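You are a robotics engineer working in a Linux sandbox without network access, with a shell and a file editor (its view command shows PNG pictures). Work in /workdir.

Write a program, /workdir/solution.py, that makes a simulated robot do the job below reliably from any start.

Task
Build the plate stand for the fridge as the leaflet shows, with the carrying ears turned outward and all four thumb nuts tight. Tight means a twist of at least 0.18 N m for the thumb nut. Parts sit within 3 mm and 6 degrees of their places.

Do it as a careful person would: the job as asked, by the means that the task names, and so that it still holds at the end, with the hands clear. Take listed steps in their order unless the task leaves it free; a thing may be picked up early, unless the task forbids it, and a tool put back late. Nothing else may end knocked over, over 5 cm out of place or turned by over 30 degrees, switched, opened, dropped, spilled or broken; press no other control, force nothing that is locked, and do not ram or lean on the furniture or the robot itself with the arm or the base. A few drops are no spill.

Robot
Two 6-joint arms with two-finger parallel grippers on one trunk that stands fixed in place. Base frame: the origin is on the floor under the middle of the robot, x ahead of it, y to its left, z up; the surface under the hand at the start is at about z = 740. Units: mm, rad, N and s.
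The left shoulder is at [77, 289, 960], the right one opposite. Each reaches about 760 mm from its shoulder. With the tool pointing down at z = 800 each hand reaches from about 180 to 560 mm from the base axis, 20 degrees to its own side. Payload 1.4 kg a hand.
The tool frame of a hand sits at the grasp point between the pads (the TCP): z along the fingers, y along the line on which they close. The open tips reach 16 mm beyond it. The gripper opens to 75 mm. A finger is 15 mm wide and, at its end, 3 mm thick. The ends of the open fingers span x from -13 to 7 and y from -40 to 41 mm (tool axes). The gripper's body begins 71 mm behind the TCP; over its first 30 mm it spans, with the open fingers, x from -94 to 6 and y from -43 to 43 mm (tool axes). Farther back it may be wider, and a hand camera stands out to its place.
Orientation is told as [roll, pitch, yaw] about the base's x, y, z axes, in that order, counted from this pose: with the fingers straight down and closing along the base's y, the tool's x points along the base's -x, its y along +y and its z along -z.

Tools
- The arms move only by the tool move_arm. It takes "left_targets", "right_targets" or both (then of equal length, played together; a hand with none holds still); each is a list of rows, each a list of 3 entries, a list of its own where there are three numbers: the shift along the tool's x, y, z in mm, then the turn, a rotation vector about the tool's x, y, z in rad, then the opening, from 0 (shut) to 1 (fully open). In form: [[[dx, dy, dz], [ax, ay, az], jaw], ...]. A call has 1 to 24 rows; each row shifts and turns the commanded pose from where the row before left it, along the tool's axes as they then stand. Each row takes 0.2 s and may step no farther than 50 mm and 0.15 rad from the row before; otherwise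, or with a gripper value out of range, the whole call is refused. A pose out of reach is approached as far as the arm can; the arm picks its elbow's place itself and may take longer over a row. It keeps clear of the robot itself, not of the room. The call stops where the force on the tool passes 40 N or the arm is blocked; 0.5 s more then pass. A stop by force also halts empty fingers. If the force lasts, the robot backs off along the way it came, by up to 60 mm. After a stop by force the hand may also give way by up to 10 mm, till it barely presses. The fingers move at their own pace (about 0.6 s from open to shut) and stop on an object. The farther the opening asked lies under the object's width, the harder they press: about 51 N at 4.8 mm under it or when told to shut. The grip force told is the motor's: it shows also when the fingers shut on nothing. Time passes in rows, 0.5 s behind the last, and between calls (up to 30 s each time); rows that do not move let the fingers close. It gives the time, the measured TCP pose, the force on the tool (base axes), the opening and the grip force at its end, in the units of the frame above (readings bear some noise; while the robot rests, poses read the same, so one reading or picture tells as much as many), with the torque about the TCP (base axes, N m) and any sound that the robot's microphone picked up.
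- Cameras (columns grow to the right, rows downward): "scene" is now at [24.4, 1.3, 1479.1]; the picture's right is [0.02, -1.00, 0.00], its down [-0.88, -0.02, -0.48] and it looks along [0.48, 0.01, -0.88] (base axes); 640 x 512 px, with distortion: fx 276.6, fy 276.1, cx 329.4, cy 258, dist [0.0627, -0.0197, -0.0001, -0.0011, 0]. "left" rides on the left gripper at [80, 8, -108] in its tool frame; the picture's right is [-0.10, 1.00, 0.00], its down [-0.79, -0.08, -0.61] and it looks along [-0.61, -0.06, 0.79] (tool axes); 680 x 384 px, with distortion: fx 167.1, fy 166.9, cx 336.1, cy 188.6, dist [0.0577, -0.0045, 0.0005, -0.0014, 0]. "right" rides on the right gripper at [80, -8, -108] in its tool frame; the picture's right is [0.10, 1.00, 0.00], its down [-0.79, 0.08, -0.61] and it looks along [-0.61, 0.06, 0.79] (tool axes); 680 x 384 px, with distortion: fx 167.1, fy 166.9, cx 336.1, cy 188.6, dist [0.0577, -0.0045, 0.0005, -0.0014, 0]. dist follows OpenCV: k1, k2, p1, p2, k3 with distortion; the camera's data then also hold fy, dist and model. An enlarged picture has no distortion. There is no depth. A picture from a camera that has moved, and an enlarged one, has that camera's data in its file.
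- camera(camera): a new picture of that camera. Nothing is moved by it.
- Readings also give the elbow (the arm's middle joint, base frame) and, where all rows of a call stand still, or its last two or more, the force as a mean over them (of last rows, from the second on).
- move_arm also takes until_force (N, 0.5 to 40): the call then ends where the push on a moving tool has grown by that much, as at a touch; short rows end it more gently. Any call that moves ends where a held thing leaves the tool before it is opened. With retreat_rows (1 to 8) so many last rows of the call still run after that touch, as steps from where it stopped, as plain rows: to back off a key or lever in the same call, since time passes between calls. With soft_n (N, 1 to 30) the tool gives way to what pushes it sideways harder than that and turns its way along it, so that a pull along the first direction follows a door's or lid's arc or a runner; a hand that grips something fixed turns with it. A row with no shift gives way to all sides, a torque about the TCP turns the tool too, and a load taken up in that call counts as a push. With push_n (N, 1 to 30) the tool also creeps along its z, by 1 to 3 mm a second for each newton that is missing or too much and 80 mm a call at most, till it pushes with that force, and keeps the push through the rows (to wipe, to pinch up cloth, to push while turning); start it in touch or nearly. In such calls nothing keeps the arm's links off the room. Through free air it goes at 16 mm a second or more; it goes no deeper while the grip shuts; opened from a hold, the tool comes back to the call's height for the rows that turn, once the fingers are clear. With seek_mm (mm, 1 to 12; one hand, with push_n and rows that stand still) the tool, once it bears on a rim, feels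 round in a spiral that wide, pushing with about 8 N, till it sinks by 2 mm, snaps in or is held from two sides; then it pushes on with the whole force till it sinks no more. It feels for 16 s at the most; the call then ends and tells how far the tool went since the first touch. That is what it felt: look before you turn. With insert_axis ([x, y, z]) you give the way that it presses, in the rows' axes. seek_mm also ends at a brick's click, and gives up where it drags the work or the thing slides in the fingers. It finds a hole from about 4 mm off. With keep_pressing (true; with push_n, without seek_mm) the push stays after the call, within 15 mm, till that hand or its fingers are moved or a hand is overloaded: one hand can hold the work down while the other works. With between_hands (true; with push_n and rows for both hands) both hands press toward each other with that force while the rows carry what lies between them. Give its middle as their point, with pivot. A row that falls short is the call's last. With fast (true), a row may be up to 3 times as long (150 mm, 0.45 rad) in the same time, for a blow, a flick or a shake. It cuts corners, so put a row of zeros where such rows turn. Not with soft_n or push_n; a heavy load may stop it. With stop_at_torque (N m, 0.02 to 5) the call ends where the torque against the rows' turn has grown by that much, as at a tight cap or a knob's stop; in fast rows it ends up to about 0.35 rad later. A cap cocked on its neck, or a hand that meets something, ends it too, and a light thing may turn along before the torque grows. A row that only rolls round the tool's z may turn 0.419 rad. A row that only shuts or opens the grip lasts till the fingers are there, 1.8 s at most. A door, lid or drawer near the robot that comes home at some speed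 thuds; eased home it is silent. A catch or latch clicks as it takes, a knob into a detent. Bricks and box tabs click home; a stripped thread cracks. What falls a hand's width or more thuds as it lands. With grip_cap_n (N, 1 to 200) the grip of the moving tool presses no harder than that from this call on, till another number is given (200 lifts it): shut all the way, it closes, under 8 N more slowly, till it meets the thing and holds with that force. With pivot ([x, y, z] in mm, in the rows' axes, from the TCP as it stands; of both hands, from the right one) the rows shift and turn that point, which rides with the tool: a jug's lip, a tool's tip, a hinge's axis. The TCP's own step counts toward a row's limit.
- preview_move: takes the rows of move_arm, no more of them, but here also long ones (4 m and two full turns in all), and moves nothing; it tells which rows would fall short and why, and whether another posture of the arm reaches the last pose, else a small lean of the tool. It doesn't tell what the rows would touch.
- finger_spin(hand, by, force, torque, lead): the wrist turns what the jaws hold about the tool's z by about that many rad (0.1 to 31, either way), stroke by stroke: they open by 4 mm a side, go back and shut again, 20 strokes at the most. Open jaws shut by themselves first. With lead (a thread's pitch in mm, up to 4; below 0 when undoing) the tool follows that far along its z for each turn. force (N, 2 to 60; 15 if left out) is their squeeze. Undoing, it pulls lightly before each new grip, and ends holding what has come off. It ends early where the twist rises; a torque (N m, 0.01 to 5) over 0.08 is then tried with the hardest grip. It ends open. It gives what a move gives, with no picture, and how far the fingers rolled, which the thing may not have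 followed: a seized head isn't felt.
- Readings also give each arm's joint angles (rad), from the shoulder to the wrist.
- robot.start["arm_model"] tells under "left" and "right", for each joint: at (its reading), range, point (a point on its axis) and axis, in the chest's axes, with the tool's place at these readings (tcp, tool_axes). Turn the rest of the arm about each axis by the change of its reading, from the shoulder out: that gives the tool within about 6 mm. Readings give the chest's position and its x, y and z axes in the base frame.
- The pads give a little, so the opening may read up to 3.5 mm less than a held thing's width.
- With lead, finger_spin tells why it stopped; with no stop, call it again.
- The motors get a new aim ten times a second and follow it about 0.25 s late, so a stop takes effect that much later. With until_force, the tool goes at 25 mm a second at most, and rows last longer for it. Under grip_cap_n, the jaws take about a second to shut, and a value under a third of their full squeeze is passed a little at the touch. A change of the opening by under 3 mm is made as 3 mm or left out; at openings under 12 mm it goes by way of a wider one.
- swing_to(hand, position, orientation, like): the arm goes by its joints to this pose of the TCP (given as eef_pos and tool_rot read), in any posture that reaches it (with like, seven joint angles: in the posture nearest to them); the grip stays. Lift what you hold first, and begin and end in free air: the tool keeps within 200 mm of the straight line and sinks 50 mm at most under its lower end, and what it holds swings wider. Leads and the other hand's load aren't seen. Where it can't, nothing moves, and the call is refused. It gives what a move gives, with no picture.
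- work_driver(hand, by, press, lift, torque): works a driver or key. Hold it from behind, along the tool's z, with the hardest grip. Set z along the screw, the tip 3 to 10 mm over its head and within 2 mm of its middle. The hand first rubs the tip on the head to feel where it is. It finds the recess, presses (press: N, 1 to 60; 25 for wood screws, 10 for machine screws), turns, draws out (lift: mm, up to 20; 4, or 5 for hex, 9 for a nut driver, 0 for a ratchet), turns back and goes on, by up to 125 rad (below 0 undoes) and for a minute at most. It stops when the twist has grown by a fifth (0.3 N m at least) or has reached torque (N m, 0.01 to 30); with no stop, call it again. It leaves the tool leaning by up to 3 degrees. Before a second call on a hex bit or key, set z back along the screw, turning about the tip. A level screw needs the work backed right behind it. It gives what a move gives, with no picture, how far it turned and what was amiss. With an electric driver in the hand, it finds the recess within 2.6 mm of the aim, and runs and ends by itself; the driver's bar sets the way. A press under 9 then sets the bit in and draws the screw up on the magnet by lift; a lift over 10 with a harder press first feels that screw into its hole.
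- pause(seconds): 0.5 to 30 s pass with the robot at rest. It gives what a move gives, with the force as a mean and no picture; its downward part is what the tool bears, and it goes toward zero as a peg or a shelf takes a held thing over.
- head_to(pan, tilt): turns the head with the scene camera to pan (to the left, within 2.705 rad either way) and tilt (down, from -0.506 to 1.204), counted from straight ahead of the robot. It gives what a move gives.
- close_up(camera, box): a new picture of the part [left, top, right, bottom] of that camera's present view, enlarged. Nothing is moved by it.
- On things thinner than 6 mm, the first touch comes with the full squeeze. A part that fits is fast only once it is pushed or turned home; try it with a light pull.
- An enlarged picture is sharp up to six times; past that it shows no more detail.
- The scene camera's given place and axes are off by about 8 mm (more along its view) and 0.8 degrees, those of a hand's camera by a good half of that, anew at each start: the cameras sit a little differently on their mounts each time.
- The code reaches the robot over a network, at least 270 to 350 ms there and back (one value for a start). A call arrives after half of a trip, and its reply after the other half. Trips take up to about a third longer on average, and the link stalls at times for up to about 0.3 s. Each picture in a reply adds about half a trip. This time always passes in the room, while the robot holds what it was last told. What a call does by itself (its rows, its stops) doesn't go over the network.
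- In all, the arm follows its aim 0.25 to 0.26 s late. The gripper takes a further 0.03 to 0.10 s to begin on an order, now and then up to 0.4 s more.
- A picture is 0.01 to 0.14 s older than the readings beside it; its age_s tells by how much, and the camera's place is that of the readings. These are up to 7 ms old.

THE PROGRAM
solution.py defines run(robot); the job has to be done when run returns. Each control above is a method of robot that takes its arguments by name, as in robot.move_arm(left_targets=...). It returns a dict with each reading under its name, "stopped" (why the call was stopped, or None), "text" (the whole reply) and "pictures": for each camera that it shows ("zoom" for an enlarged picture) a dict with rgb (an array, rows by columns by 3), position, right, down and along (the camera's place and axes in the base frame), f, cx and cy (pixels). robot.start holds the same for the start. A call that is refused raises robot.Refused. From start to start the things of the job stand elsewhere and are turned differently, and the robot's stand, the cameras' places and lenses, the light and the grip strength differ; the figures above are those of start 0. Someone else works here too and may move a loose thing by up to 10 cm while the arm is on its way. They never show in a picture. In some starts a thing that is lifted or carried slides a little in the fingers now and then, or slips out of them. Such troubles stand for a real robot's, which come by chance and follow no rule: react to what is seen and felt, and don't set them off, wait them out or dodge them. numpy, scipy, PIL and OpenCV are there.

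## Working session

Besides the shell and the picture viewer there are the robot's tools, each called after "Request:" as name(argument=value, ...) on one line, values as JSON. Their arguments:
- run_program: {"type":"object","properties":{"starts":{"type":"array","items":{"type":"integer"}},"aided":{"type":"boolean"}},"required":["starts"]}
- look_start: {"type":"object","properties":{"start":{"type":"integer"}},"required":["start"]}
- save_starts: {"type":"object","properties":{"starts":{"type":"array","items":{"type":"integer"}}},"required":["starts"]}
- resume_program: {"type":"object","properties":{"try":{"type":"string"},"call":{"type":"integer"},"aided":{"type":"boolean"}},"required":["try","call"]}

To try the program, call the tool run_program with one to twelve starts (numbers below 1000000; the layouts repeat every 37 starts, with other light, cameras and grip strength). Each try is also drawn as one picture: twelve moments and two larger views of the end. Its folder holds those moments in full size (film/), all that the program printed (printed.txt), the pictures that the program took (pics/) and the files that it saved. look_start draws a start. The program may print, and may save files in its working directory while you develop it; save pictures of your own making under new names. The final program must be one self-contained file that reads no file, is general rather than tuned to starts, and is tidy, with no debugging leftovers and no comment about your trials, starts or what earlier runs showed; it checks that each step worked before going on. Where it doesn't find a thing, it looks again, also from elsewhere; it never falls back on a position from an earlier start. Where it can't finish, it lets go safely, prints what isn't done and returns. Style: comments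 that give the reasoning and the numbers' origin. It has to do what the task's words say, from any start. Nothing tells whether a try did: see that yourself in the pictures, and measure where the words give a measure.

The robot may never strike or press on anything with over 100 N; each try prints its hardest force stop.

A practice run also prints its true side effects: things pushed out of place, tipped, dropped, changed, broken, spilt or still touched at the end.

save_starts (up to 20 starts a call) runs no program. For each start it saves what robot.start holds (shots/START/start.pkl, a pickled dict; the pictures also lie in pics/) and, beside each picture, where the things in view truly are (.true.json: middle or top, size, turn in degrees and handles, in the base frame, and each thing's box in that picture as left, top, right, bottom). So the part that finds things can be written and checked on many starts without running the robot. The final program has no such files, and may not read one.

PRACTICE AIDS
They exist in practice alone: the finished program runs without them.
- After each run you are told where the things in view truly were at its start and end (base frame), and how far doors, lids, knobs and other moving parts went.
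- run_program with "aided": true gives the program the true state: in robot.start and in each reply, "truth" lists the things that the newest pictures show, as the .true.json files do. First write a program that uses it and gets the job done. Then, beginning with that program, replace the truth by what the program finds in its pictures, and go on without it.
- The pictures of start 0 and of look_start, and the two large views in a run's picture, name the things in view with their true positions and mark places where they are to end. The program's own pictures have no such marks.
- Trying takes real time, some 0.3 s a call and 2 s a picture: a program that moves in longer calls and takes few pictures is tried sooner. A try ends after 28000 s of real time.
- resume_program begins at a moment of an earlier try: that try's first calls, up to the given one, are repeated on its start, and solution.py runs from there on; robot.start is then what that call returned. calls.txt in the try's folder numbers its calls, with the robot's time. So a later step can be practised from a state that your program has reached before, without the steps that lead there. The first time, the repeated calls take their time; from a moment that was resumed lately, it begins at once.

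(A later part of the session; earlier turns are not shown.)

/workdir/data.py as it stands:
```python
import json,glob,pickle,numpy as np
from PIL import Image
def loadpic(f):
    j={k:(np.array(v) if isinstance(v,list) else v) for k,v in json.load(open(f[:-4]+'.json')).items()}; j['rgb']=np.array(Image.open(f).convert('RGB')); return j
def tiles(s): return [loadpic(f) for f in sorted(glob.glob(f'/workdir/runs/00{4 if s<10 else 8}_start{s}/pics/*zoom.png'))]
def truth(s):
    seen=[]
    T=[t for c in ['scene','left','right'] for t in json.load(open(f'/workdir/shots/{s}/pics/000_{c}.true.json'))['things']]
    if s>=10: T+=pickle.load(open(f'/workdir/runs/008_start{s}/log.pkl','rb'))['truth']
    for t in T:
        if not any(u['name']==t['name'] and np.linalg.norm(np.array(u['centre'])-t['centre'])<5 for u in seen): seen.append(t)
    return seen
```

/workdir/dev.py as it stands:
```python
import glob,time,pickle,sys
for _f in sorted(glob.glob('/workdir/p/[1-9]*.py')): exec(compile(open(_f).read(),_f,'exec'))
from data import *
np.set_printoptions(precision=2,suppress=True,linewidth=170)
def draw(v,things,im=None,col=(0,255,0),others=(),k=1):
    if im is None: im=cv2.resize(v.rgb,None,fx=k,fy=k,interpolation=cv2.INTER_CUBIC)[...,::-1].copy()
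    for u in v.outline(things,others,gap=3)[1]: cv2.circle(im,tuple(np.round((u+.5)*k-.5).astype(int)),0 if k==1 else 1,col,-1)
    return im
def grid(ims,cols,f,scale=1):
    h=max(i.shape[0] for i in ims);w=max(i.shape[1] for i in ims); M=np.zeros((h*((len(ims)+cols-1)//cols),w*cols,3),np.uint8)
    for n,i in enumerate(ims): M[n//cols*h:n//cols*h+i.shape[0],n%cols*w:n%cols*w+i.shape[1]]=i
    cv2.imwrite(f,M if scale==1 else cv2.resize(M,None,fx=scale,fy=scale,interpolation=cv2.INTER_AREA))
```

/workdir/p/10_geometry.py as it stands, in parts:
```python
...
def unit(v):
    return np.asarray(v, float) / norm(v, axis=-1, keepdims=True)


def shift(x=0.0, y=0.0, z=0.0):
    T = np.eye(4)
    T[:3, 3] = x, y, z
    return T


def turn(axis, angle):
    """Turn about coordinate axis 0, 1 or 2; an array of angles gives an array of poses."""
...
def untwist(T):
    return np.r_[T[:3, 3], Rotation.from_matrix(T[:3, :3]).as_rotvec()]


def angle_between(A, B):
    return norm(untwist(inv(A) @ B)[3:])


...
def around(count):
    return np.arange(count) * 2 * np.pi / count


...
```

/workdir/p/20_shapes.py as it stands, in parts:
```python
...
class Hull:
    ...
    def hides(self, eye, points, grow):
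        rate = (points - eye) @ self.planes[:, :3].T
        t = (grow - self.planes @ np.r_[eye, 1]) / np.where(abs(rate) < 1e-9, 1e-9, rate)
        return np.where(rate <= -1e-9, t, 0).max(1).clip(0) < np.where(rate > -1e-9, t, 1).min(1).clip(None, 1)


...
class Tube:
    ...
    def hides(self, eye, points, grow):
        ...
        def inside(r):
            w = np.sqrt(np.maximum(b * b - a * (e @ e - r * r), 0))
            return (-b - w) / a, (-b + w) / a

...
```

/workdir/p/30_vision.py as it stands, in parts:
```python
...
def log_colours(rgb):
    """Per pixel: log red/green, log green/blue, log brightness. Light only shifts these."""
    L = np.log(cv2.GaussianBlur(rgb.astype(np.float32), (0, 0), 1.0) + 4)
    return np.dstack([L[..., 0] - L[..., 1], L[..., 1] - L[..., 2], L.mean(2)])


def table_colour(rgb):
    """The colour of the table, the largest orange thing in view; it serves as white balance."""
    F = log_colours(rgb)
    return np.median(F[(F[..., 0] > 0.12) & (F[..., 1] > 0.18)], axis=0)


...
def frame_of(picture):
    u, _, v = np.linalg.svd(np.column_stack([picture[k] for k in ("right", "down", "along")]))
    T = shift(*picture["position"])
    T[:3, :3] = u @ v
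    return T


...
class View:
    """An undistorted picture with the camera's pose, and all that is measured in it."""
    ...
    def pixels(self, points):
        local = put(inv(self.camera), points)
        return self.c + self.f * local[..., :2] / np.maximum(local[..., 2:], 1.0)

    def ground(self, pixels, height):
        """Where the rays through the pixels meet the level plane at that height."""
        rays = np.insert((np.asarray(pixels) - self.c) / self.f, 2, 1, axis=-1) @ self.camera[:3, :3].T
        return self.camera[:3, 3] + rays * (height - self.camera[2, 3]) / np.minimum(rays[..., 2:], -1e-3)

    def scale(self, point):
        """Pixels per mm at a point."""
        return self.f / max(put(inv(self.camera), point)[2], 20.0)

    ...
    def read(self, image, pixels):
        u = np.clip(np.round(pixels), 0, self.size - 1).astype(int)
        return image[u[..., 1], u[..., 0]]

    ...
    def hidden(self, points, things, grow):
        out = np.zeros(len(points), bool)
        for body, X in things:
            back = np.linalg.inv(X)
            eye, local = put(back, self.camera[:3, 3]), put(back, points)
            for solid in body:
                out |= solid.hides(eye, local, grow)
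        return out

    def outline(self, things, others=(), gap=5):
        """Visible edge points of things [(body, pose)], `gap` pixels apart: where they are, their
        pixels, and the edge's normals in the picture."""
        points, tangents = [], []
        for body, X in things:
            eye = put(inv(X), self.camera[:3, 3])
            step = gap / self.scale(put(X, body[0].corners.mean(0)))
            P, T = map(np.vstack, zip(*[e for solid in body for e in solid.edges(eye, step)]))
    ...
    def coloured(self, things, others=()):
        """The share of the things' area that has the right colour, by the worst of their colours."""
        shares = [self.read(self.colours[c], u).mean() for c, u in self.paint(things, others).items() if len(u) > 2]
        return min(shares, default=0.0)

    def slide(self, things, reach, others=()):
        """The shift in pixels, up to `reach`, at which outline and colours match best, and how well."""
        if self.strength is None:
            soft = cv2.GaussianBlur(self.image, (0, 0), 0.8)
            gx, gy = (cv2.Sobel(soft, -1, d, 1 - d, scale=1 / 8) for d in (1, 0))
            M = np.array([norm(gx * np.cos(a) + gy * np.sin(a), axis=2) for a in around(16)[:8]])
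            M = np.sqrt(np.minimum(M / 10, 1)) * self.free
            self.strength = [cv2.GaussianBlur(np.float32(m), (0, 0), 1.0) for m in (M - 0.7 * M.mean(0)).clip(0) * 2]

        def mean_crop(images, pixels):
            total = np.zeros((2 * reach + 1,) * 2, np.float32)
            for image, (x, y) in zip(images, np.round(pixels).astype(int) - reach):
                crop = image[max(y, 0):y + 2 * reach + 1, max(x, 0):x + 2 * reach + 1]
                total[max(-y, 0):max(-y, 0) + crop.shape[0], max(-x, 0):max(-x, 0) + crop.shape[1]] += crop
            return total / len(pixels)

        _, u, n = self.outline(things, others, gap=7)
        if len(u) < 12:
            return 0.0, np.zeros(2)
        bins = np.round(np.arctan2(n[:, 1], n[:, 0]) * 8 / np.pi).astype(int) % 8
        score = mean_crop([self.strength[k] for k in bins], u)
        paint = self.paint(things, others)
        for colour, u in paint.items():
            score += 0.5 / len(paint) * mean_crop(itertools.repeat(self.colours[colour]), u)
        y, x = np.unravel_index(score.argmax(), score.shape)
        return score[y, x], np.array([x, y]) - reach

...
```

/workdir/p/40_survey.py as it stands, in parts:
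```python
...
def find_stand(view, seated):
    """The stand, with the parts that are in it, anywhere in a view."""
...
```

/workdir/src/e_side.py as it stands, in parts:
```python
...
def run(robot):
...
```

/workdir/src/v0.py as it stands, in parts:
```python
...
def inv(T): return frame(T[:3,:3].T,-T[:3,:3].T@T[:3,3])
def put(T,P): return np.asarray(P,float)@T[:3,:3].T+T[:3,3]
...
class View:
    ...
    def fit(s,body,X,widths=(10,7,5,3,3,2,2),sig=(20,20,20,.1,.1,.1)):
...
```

View /workdir/tmp/sv19.png

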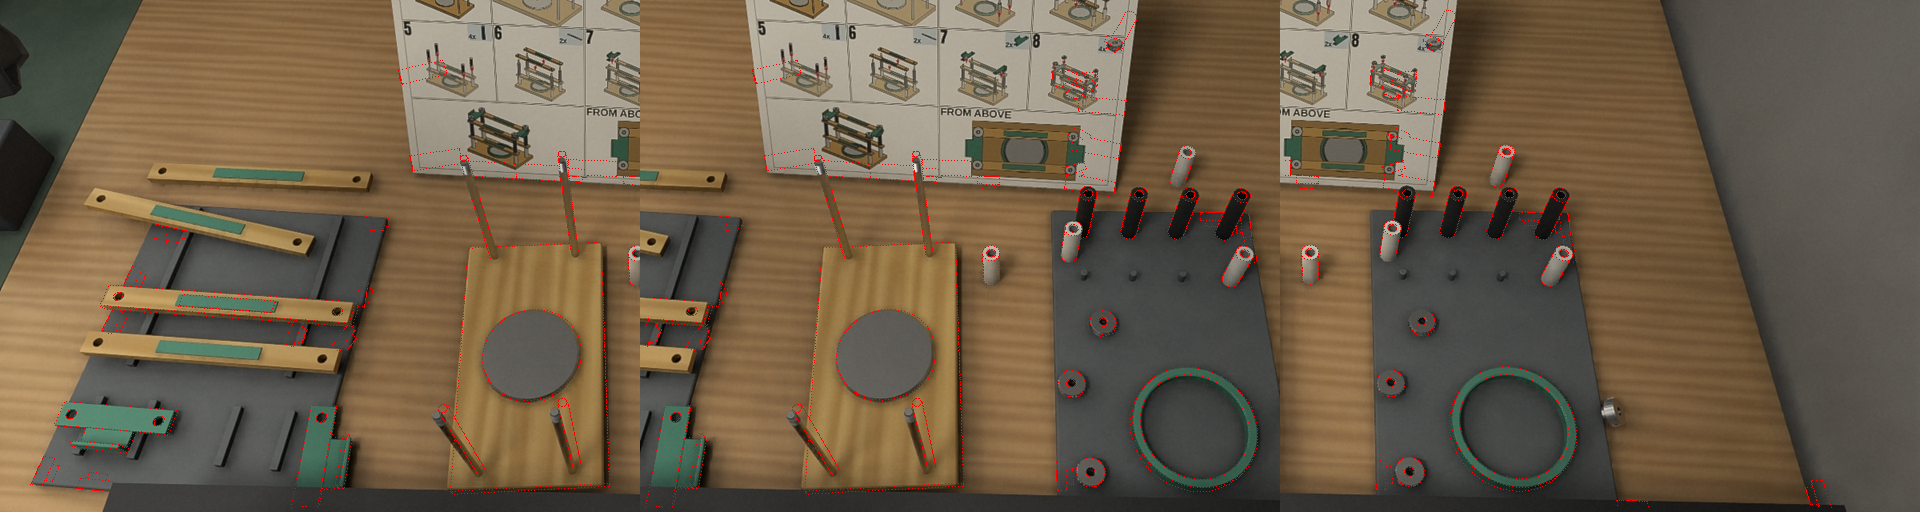

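View /workdir/start0/pics/000_scene.png

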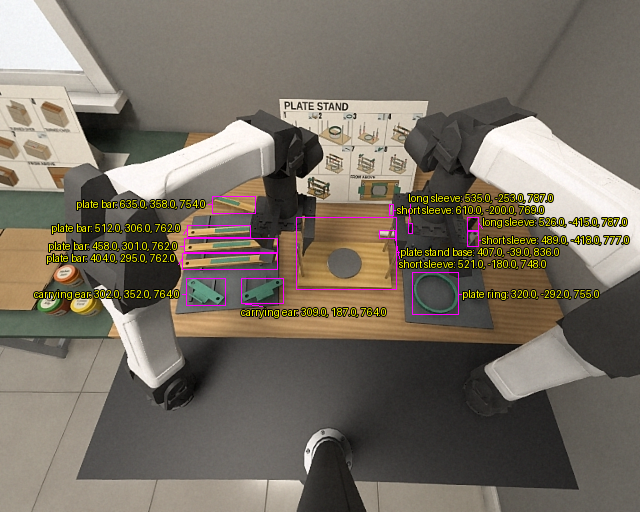

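```bash
cd /workdir; cat > t_stand.py <<'EOF'
exec(open('/workdir/dev.py').read())
for s in map(int,sys.argv[1:]):
    t0=time.time(); P=tiles(s); white=table_colour(P[1]['rgb']); tr=truth(s)
    v=View(P[1],frame_of(P[1]),white); f=find_stand(v,[])
    t=[t for t in tr if t['name']=='plate stand base'][0]; B=shift(*t['centre'][:2],TABLE)@turn(2,np.radians(t['yaw']))
    if angle_between(B,f.X)>1.5: B=B@turn(2,np.pi)
    d=lambda X: (X[:3,3]-B[:3,3],np.degrees(untwist(X@inv(B))[3:]))
    g=v.fit([(STAND.body,np.eye(4))],f.X,LEVEL,widths=(12,10,8,6,4,3,2,2))
    print(s,'%.2f'%f.good,*d(f.X),'| %.2f'%g.good,*d(g.X),'%.1f'%(time.time()-t0))
EOF
python3 t_stand.py $(seq 0 19)
```

```text
0 0.86 [ 2.42  4.14 -6.19] [ 0.6  -0.05  0.01] | 0.87 [ 2.47  4.16 -6.28] [ 0.61 -0.05  0.02] 2.6
1 0.81 [ 3.28  7.37 13.47] [ 0.43 -1.01  1.4 ] | 0.81 [ 3.24  7.38 13.53] [ 0.43 -1.01  1.4 ] 2.3
2 0.82 [4.68 3.11 0.05] [ 0.39  0.07 -0.78] | 0.87 [ 5.55  3.33 -1.47] [ 0.49 -0.3  -0.78] 1.7
3 0.87 [-9.65  3.61 -9.62] [0.2  0.09 0.08] | 0.88 [-9.64  3.6  -9.62] [0.2  0.09 0.08] 4.6
4 0.88 [ 3.39  8.94 -5.83] [ 0.29 -0.12  0.11] | 0.88 [ 3.41  8.94 -5.86] [ 0.29 -0.12  0.11] 3.2
5 0.87 [ 3.45 -3.17  0.47] [-0.52 -0.6   0.28] | 0.87 [ 3.45 -3.17  0.47] [-0.52 -0.6   0.28] 5.5
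6 0.89 [-6.88 12.32 10.89] [ 0.68 -0.29  0.8 ] | 0.89 [-6.89 12.32 10.92] [ 0.68 -0.29  0.79] 2.8
7 0.63 [-10.66  14.78  -5.87] [ 0.08 -1.58  0.89] | 0.91 [-11.42  14.99  -0.25] [0.35 0.62 0.81] 2.4
8 0.89 [-5.51 16.06 17.01] [ 0.86 -0.23  0.85] | 0.89 [-5.55 16.06 17.07] [ 0.87 -0.23  0.85] 3.6
9 0.48 [24.36 -5.45 -7.65] [ 0.22 -0.67  0.1 ] | 0.87 [23.47  2.04 -6.07] [ 0.43 -1.34  0.19] 8.3
10 0.79 [-3.62 -4.46  0.46] [-0.1   0.19 -0.24] | 0.79 [-3.62 -4.46  0.47] [-0.1   0.19 -0.24] 3.3
11 0.84 [  8.64 -11.    -1.28] [ 0.17 -0.37 -1.04] | 0.86 [  8.67 -10.99  -1.37] [ 0.19 -0.37 -1.06] 4.8
12 0.81 [ 7.75  2.89 -4.42] [ 0.21  0.47 -0.71] | 0.90 [ 9.23  3.06 -7.21] [ 0.29 -0.17 -0.71] 1.6
13 0.82 [  6.9   13.34 -13.73] [0.94 0.08 1.05] | 0.82 [  6.94  13.36 -13.81] [0.95 0.08 1.05] 2.7
14 0.79 [-1.47  2.1  -2.28] [-0.08  0.51  0.69] | 0.79 [-1.47  2.1  -2.28] [-0.08  0.51  0.69] 5.2
15 0.53 [-23.04   4.72  -0.27] [-0.35  1.53 -0.75] | 0.81 [-25.5    2.91   4.94] [ 0.07  1.36 -0.32] 7.6
16 0.53 [-5.41 -0.98 10.91] [ 0.19 -1.52  0.45] | 0.84 [-10.25   0.34  21.29] [-0.05 -0.19 -0.35] 5.7
17 0.84 [  7.24  -7.43 -16.49] [-0.62 -0.11 -0.5 ] | 0.85 [  7.27  -7.43 -16.55] [-0.62 -0.11 -0.5 ] 3.7
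18 0.83 [-15.76   7.64 -13.21] [0.43 0.83 0.71] | 0.83 [-15.76   7.64 -13.2 ] [0.42 0.84 0.7 ] 1.9
19 0.41 [22.71 -9.39 -5.16] [-0.28  0.61 -0.07] | 0.84 [ 26.45  -6.32 -14.82] [-0.49 -1.11 -1.62] 3.9
```

```bash
cd /workdir; python3 - <<'EOF'
import re
p='/workdir/p/30_vision.py'; s=open(p).read()
s=s.replace('''        out = np.zeros(len(points), bool)
        for body, X in things:
            back = np.linalg.inv(X)
            eye, local = put(back, self.camera[:3, 3]), put(back, points)
            for solid in body:
                out |= solid.hides(eye, local, grow)
        return out
''','''        out = np.zeros(len(points), bool)
        for body, X in things:
            back = inv(X)
            eye, local = put(back, self.camera[:3, 3]), put(back, points)
            for solid in body:
                out |= solid.hides(eye, local, grow)
        return out

    def overlapping(self, things, point, radius):
        """The things that come within `radius` mm of the line of sight to a point."""
        eye = self.camera[:3, 3]
        return [(body, X) for body, X in things
                if any((norm(np.cross(put(X, s.corners.mean(0)) - eye, unit(point - eye)))
                        < radius + norm(np.ptp(s.corners, axis=0)) / 2) for s in body)]
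''')
open(p,'w').write(s)
EOF
cat > /tmp/prof.py <<'EOF'
import cProfile,pstats,sys
sys.argv=['x','0']
cProfile.run(open('/workdir/t_survey.py').read(),'/tmp/o.prof')
pstats.Stats('/tmp/o.prof').sort_stats('cumtime').print_stats(22)
EOF
cd /workdir; PYTHONPATH=. python3 /tmp/prof.py | cut -c1-150 | tail -32
```

```text
Traceback (most recent call last):
  File "/tmp/prof.py", line 3, in <module>
    cProfile.run(open('/workdir/t_survey.py').read(),'/tmp/o.prof')
    ~~~~~~~~~~~~^^^^^^^^^^^^^^^^^^^^^^^^^^^^^^^^^^^^^^^^^^^^^^^^^^^
  File "<string>", line 1, in <module>
  File "<string>", line 2, in <module>
  File "/workdir/p/10_geometry.py", line 11, in <module>
    import cv2
ModuleNotFoundError: No module named 'cv2'
```

```bash
cd /workdir; python3 - <<'EOF'
p='/workdir/p/30_vision.py'; s=open(p).read()
a=s.index('    def slide(self'); 
s=s[:a]+'''    def slide(self, things, reach):
        """The shift in pixels, up to `reach`, at which outline and colours match best, and how well."""
        if self.strength is None:
            soft = cv2.GaussianBlur(self.image, (0, 0), 0.8)
            gx, gy = (cv2.Sobel(soft, -1, d, 1 - d, scale=1 / 8) for d in (1, 0))
            M = np.array([norm(gx * np.cos(a) + gy * np.sin(a), axis=2) for a in around(16)[:8]])
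            M = np.sqrt(np.minimum(M / 10, 1)) * self.free
            self.strength = [cv2.GaussianBlur(np.float32(m), (0, 0), 1.0) for m in (M - 0.7 * M.mean(0)).clip(0) * 2]

        def mean_crop(images, pixels):
            total = np.zeros((2 * reach + 1,) * 2, np.float32)
            for image, (x, y) in zip(images, (np.round(pixels).astype(int) - reach).tolist()):
                crop = image[max(y, 0):y + 2 * reach + 1, max(x, 0):x + 2 * reach + 1]
                total[max(-y, 0):max(-y, 0) + crop.shape[0], max(-x, 0):max(-x, 0) + crop.shape[1]] += crop
            return total / len(pixels)

        _, u, n = self.outline(things, gap=7)
        if len(u) < 12:
            return 0.0, np.zeros(2)
        bins = np.round(np.arctan2(n[:, 1], n[:, 0]) * 8 / np.pi).astype(int) % 8
        score = mean_crop([self.strength[k] for k in bins], u)
        paint = self.paint(things)
        for colour, u in paint.items():
            score += 0.5 / len(paint) * mean_crop(itertools.repeat(self.colours[colour]), u)
        y, x = np.unravel_index(score.argmax(), score.shape)
        return score[y, x], np.array([x, y]) - reach

    def match(self, kind, guesses, reach, sigma, others=(), extra=(), keep=3):
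        """The best fit of a resting part, from guesses that may be `reach` mm off sideways."""
        parts = [(kind.body, np.eye(4)), *extra]
        others = self.overlapping(others, kind.centre(guesses[0]), kind.size + reach)
        tried = []
        for X in guesses:
            centre = kind.centre(X)
            score, step = self.slide([(body, X @ Y) for body, Y in parts], int(min(reach * self.scale(centre), 150)))
            tried.append((score, shift(*(self.ground(self.pixels(centre) + step, centre[2]) - centre)) @ X))
        # The larger the thing, the farther its ends lie off when its middle is right.
        widths = [w for w in (12, 10, 8, 6) if w < 0.13 * kind.size * self.scale(centre)] + [4, 3, 2, 2]
        fits = [self.fit(parts, X, sigma, others=others, widths=widths) for _, X in sorted(tried, key=lambda t: -t[0])[:keep]]
        for fit in fits:
            fit.colour = self.coloured([(body, fit.X @ Y) for body, Y in parts], others)
        return max(fits, key=lambda fit: fit.good + 0.5 * fit.colour)


'''
open(p,'w').write(s)
EOF
cat > /tmp/prof.py <<'EOF'
import cProfile,pstats,sys
sys.path.insert(0,'/workdir'); f=sys.argv[1]; sys.argv=sys.argv[1:]
cProfile.run(open(f).read(),'/tmp/o.prof')
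pstats.Stats('/tmp/o.prof').sort_stats('cumtime').print_stats(22)
EOF
python3 /tmp/prof.py t_survey.py 0| cut -c1-150 | tail -38
```

```text
      ring  | 0.94 T0 1,-1,0
      bar  | 0.94 T2 -2,-3,5 | 0.91 T4 -2,-6,3 | 0.96 T2 -4,-3,5 | 0.88 T3 -1,-1,-0
      ear  | 0.83 T2 -1,-1,1 | 0.69 T1 -0,-1,1
   !! short  | 0.63 T86 @655,127 | 0.62 T93 @655,-123 | 0.70 T86 @775,144 | 0.48 T90 @737,-249 | 0.94 T1 1,-1,0 | 0.87 T93 -0,0,3 | 0.87 T2 1,0,0 | 0.
      long   | 0.85 T1 1,-0,0 | 0.87 T0 1,-0,0 | 0.87 T0 1,-0,0 | 0.89 T0 1,-0,0
   !! thumb  | 0.80 T82 @502,172 | 0.69 T71 @580,222 | 0.60 T96 @578,180 | 0.64 T92 @281,359 | 0.68 T98 @556,178 | 0.65 T60 @532,434 | 0.69 T50 @560,4
Fri Dec 25 09:48:28 2026    /tmp/o.prof

         11836841 function calls (11821024 primitive calls) in 34.141 seconds

   Ordered by: cumulative time
   List reduced from 2517 to 22 due to restriction <22>

   ncalls  tottime  percall  cumtime  percall filename:lineno(function)
    408/1    0.011    0.000   34.146   34.146 {built-in method builtins.exec}
      100    0.193    0.002   29.758    0.298 /workdir/p/30_vision.py:220(match)
        3    0.108    0.036   28.477    9.492 /workdir/p/40_survey.py:99(search)
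     4347    1.399    0.000   20.696    0.005 /workdir/p/30_vision.py:193(slide)
     5563    0.710    0.000   13.098    0.002 /workdir/p/30_vision.py:113(outline)
     9294    6.809    0.001    7.771    0.001 /workdir/p/30_vision.py:202(mean_crop)
      283    0.346    0.001    6.367    0.022 /workdir/p/30_vision.py:148(fit)
    36906    0.905    0.000    4.300    0.000 /workdir/p/20_shapes.py:68(edges)
    20993    0.222    0.000    4.267    0.000 /workdir/p/30_vision.py:97(hidden)
    19497    0.497    0.000    3.153    0.000 /workdir/p/20_shapes.py:5(circle)
        1    0.001    0.001    2.955    2.955 /workdir/p/40_survey.py:136(find_stand)
     4629    0.309    0.000    2.300    0.000 /workdir/p/30_vision.py:176(paint)
    55300    0.480    0.000    2.187    0.000 /workdir/p/20_shapes.py:38(edges)
   119562    1.376    0.000    1.821    0.000 /workdir/p/10_geometry.py:53(put)
    20173    0.922    0.000    1.788    0.000 /workdir/p/20_shapes.py:84(hides)
    11845    0.688    0.000    1.635    0.000 /workdir/p/20_shapes.py:24(hides)
    31335    0.563    0.000    1.604    0.000 /workdir/p/30_vision.py:66(pixels)
   111132    1.391    0.000    1.391    0.000 {method 'reduce' of 'numpy.ufunc' objects}
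        1    0.000    0.000    1.178    1.178 <string>:1(<module>)
```

```bash
cd /workdir; cat > t_nutcol.py <<'EOF'
exec(open('/workdir/dev.py').read())
ims=[]
for s in range(0,20):
    P=tiles(s); white=table_colour(P[1]['rgb']); tr=truth(s)
    if s==0: print([(p['f'],p['cx'],p['cy'],p['along'],p['rgb'].shape) for p in P])
    F=[log_colours(p['rgb'])-white for p in P]
    A=np.vstack([f.reshape(-1,3) for f in F[1:2]]); m=(A[:,1]<-.2)&(A[:,0]>-.42)&(A[:,2]<-.15)&(A[:,2]>-.8)
    mat=np.median(A[m],0); txt=''
    v=View(P[1],frame_of(P[1]),white); f=find_stand(v,[])
    t=[t for t in tr if t['name']=='plate stand base'][0]; B=shift(*t['centre'][:2],TABLE)@turn(2,np.radians(t['yaw']))
    if angle_between(B,f.X)>1.5: B=B@turn(2,np.pi)
    C=B@inv(f.X); V=[View(p,C@frame_of(p),white) for p in P]
    for t in tr:
        if t['name']=='thumb nut':
            k=np.argmin([abs(v.pixels(np.array(t['centre'],float))[0]-320) for v in V]); u=V[k].pixels(np.array(t['centre'],float)); x,y=np.round(u).astype(int)
            if not V[k].inside(u,24): continue
            c=F[k][y-7:y+8,x-7:x+8].reshape(-1,3); txt+=' | T%d %s'%(t['tilt'],np.median(c,0)-mat)
            ims.append(cv2.resize(P[k]['rgb'][y-24:y+24,x-24:x+24,::-1],None,fx=3,fy=3,interpolation=cv2.INTER_CUBIC))
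    print(s,'%.2f'%f.good,mat,np.std(A[m],0),txt)
grid(ims,12,'tmp/nuts.png')
EOF
python3 t_nutcol.py
```

```text
[(765.4, 630.4, 256.2, array([ 0.51,  0.  , -0.86]), (512, 640, 3)), (765.4, 345.6, 256.0, array([ 0.51,  0.  , -0.86]), (512, 640, 3)), (765.4, 25.7, 255.8, array([ 0.51,  0.  , -0.86]), (512, 640, 3))]
0 0.86 [-0.25 -0.38 -0.4 ] [0.03 0.03 0.14] 
1 0.81 [-0.25 -0.36 -0.31] [0.04 0.05 0.15] 
2 0.87 [-0.27 -0.37 -0.32] [0.03 0.03 0.13] 
3 0.88 [-0.26 -0.37 -0.39] [0.03 0.03 0.13] 
4 0.88 [-0.26 -0.37 -0.38] [0.03 0.03 0.14] 
5 0.84 [-0.26 -0.38 -0.39] [0.03 0.03 0.14] 
6 0.89 [-0.27 -0.38 -0.3 ] [0.03 0.03 0.13] 
7 0.90 [-0.25 -0.37 -0.37] [0.04 0.05 0.14] 
8 0.89 [-0.27 -0.38 -0.36] [0.02 0.03 0.13] 
9 0.87 [-0.25 -0.37 -0.45] [0.03 0.03 0.18] 
10 0.80 [-0.26 -0.37 -0.39] [0.03 0.03 0.15] 
11 0.86 [-0.26 -0.38 -0.31] [0.03 0.03 0.15] 
12 0.90 [-0.26 -0.37 -0.36] [0.03 0.03 0.14] 
13 0.82 [-0.26 -0.38 -0.35] [0.04 0.05 0.14] 
14 0.79 [-0.26 -0.37 -0.38] [0.03 0.03 0.14] 
15 0.81 [-0.26 -0.39 -0.35] [0.02 0.03 0.13]  | T0 [0.04 0.03 0.06]
16 0.68 [-0.25 -0.38 -0.4 ] [0.03 0.03 0.13] 
17 0.84 [-0.27 -0.38 -0.4 ] [0.03 0.03 0.14] 
18 0.83 [-0.26 -0.37 -0.4 ] [0.03 0.03 0.14] 
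19 0.70 [-0.27 -0.38 -0.34] [0.03 0.03 0.17] 
```

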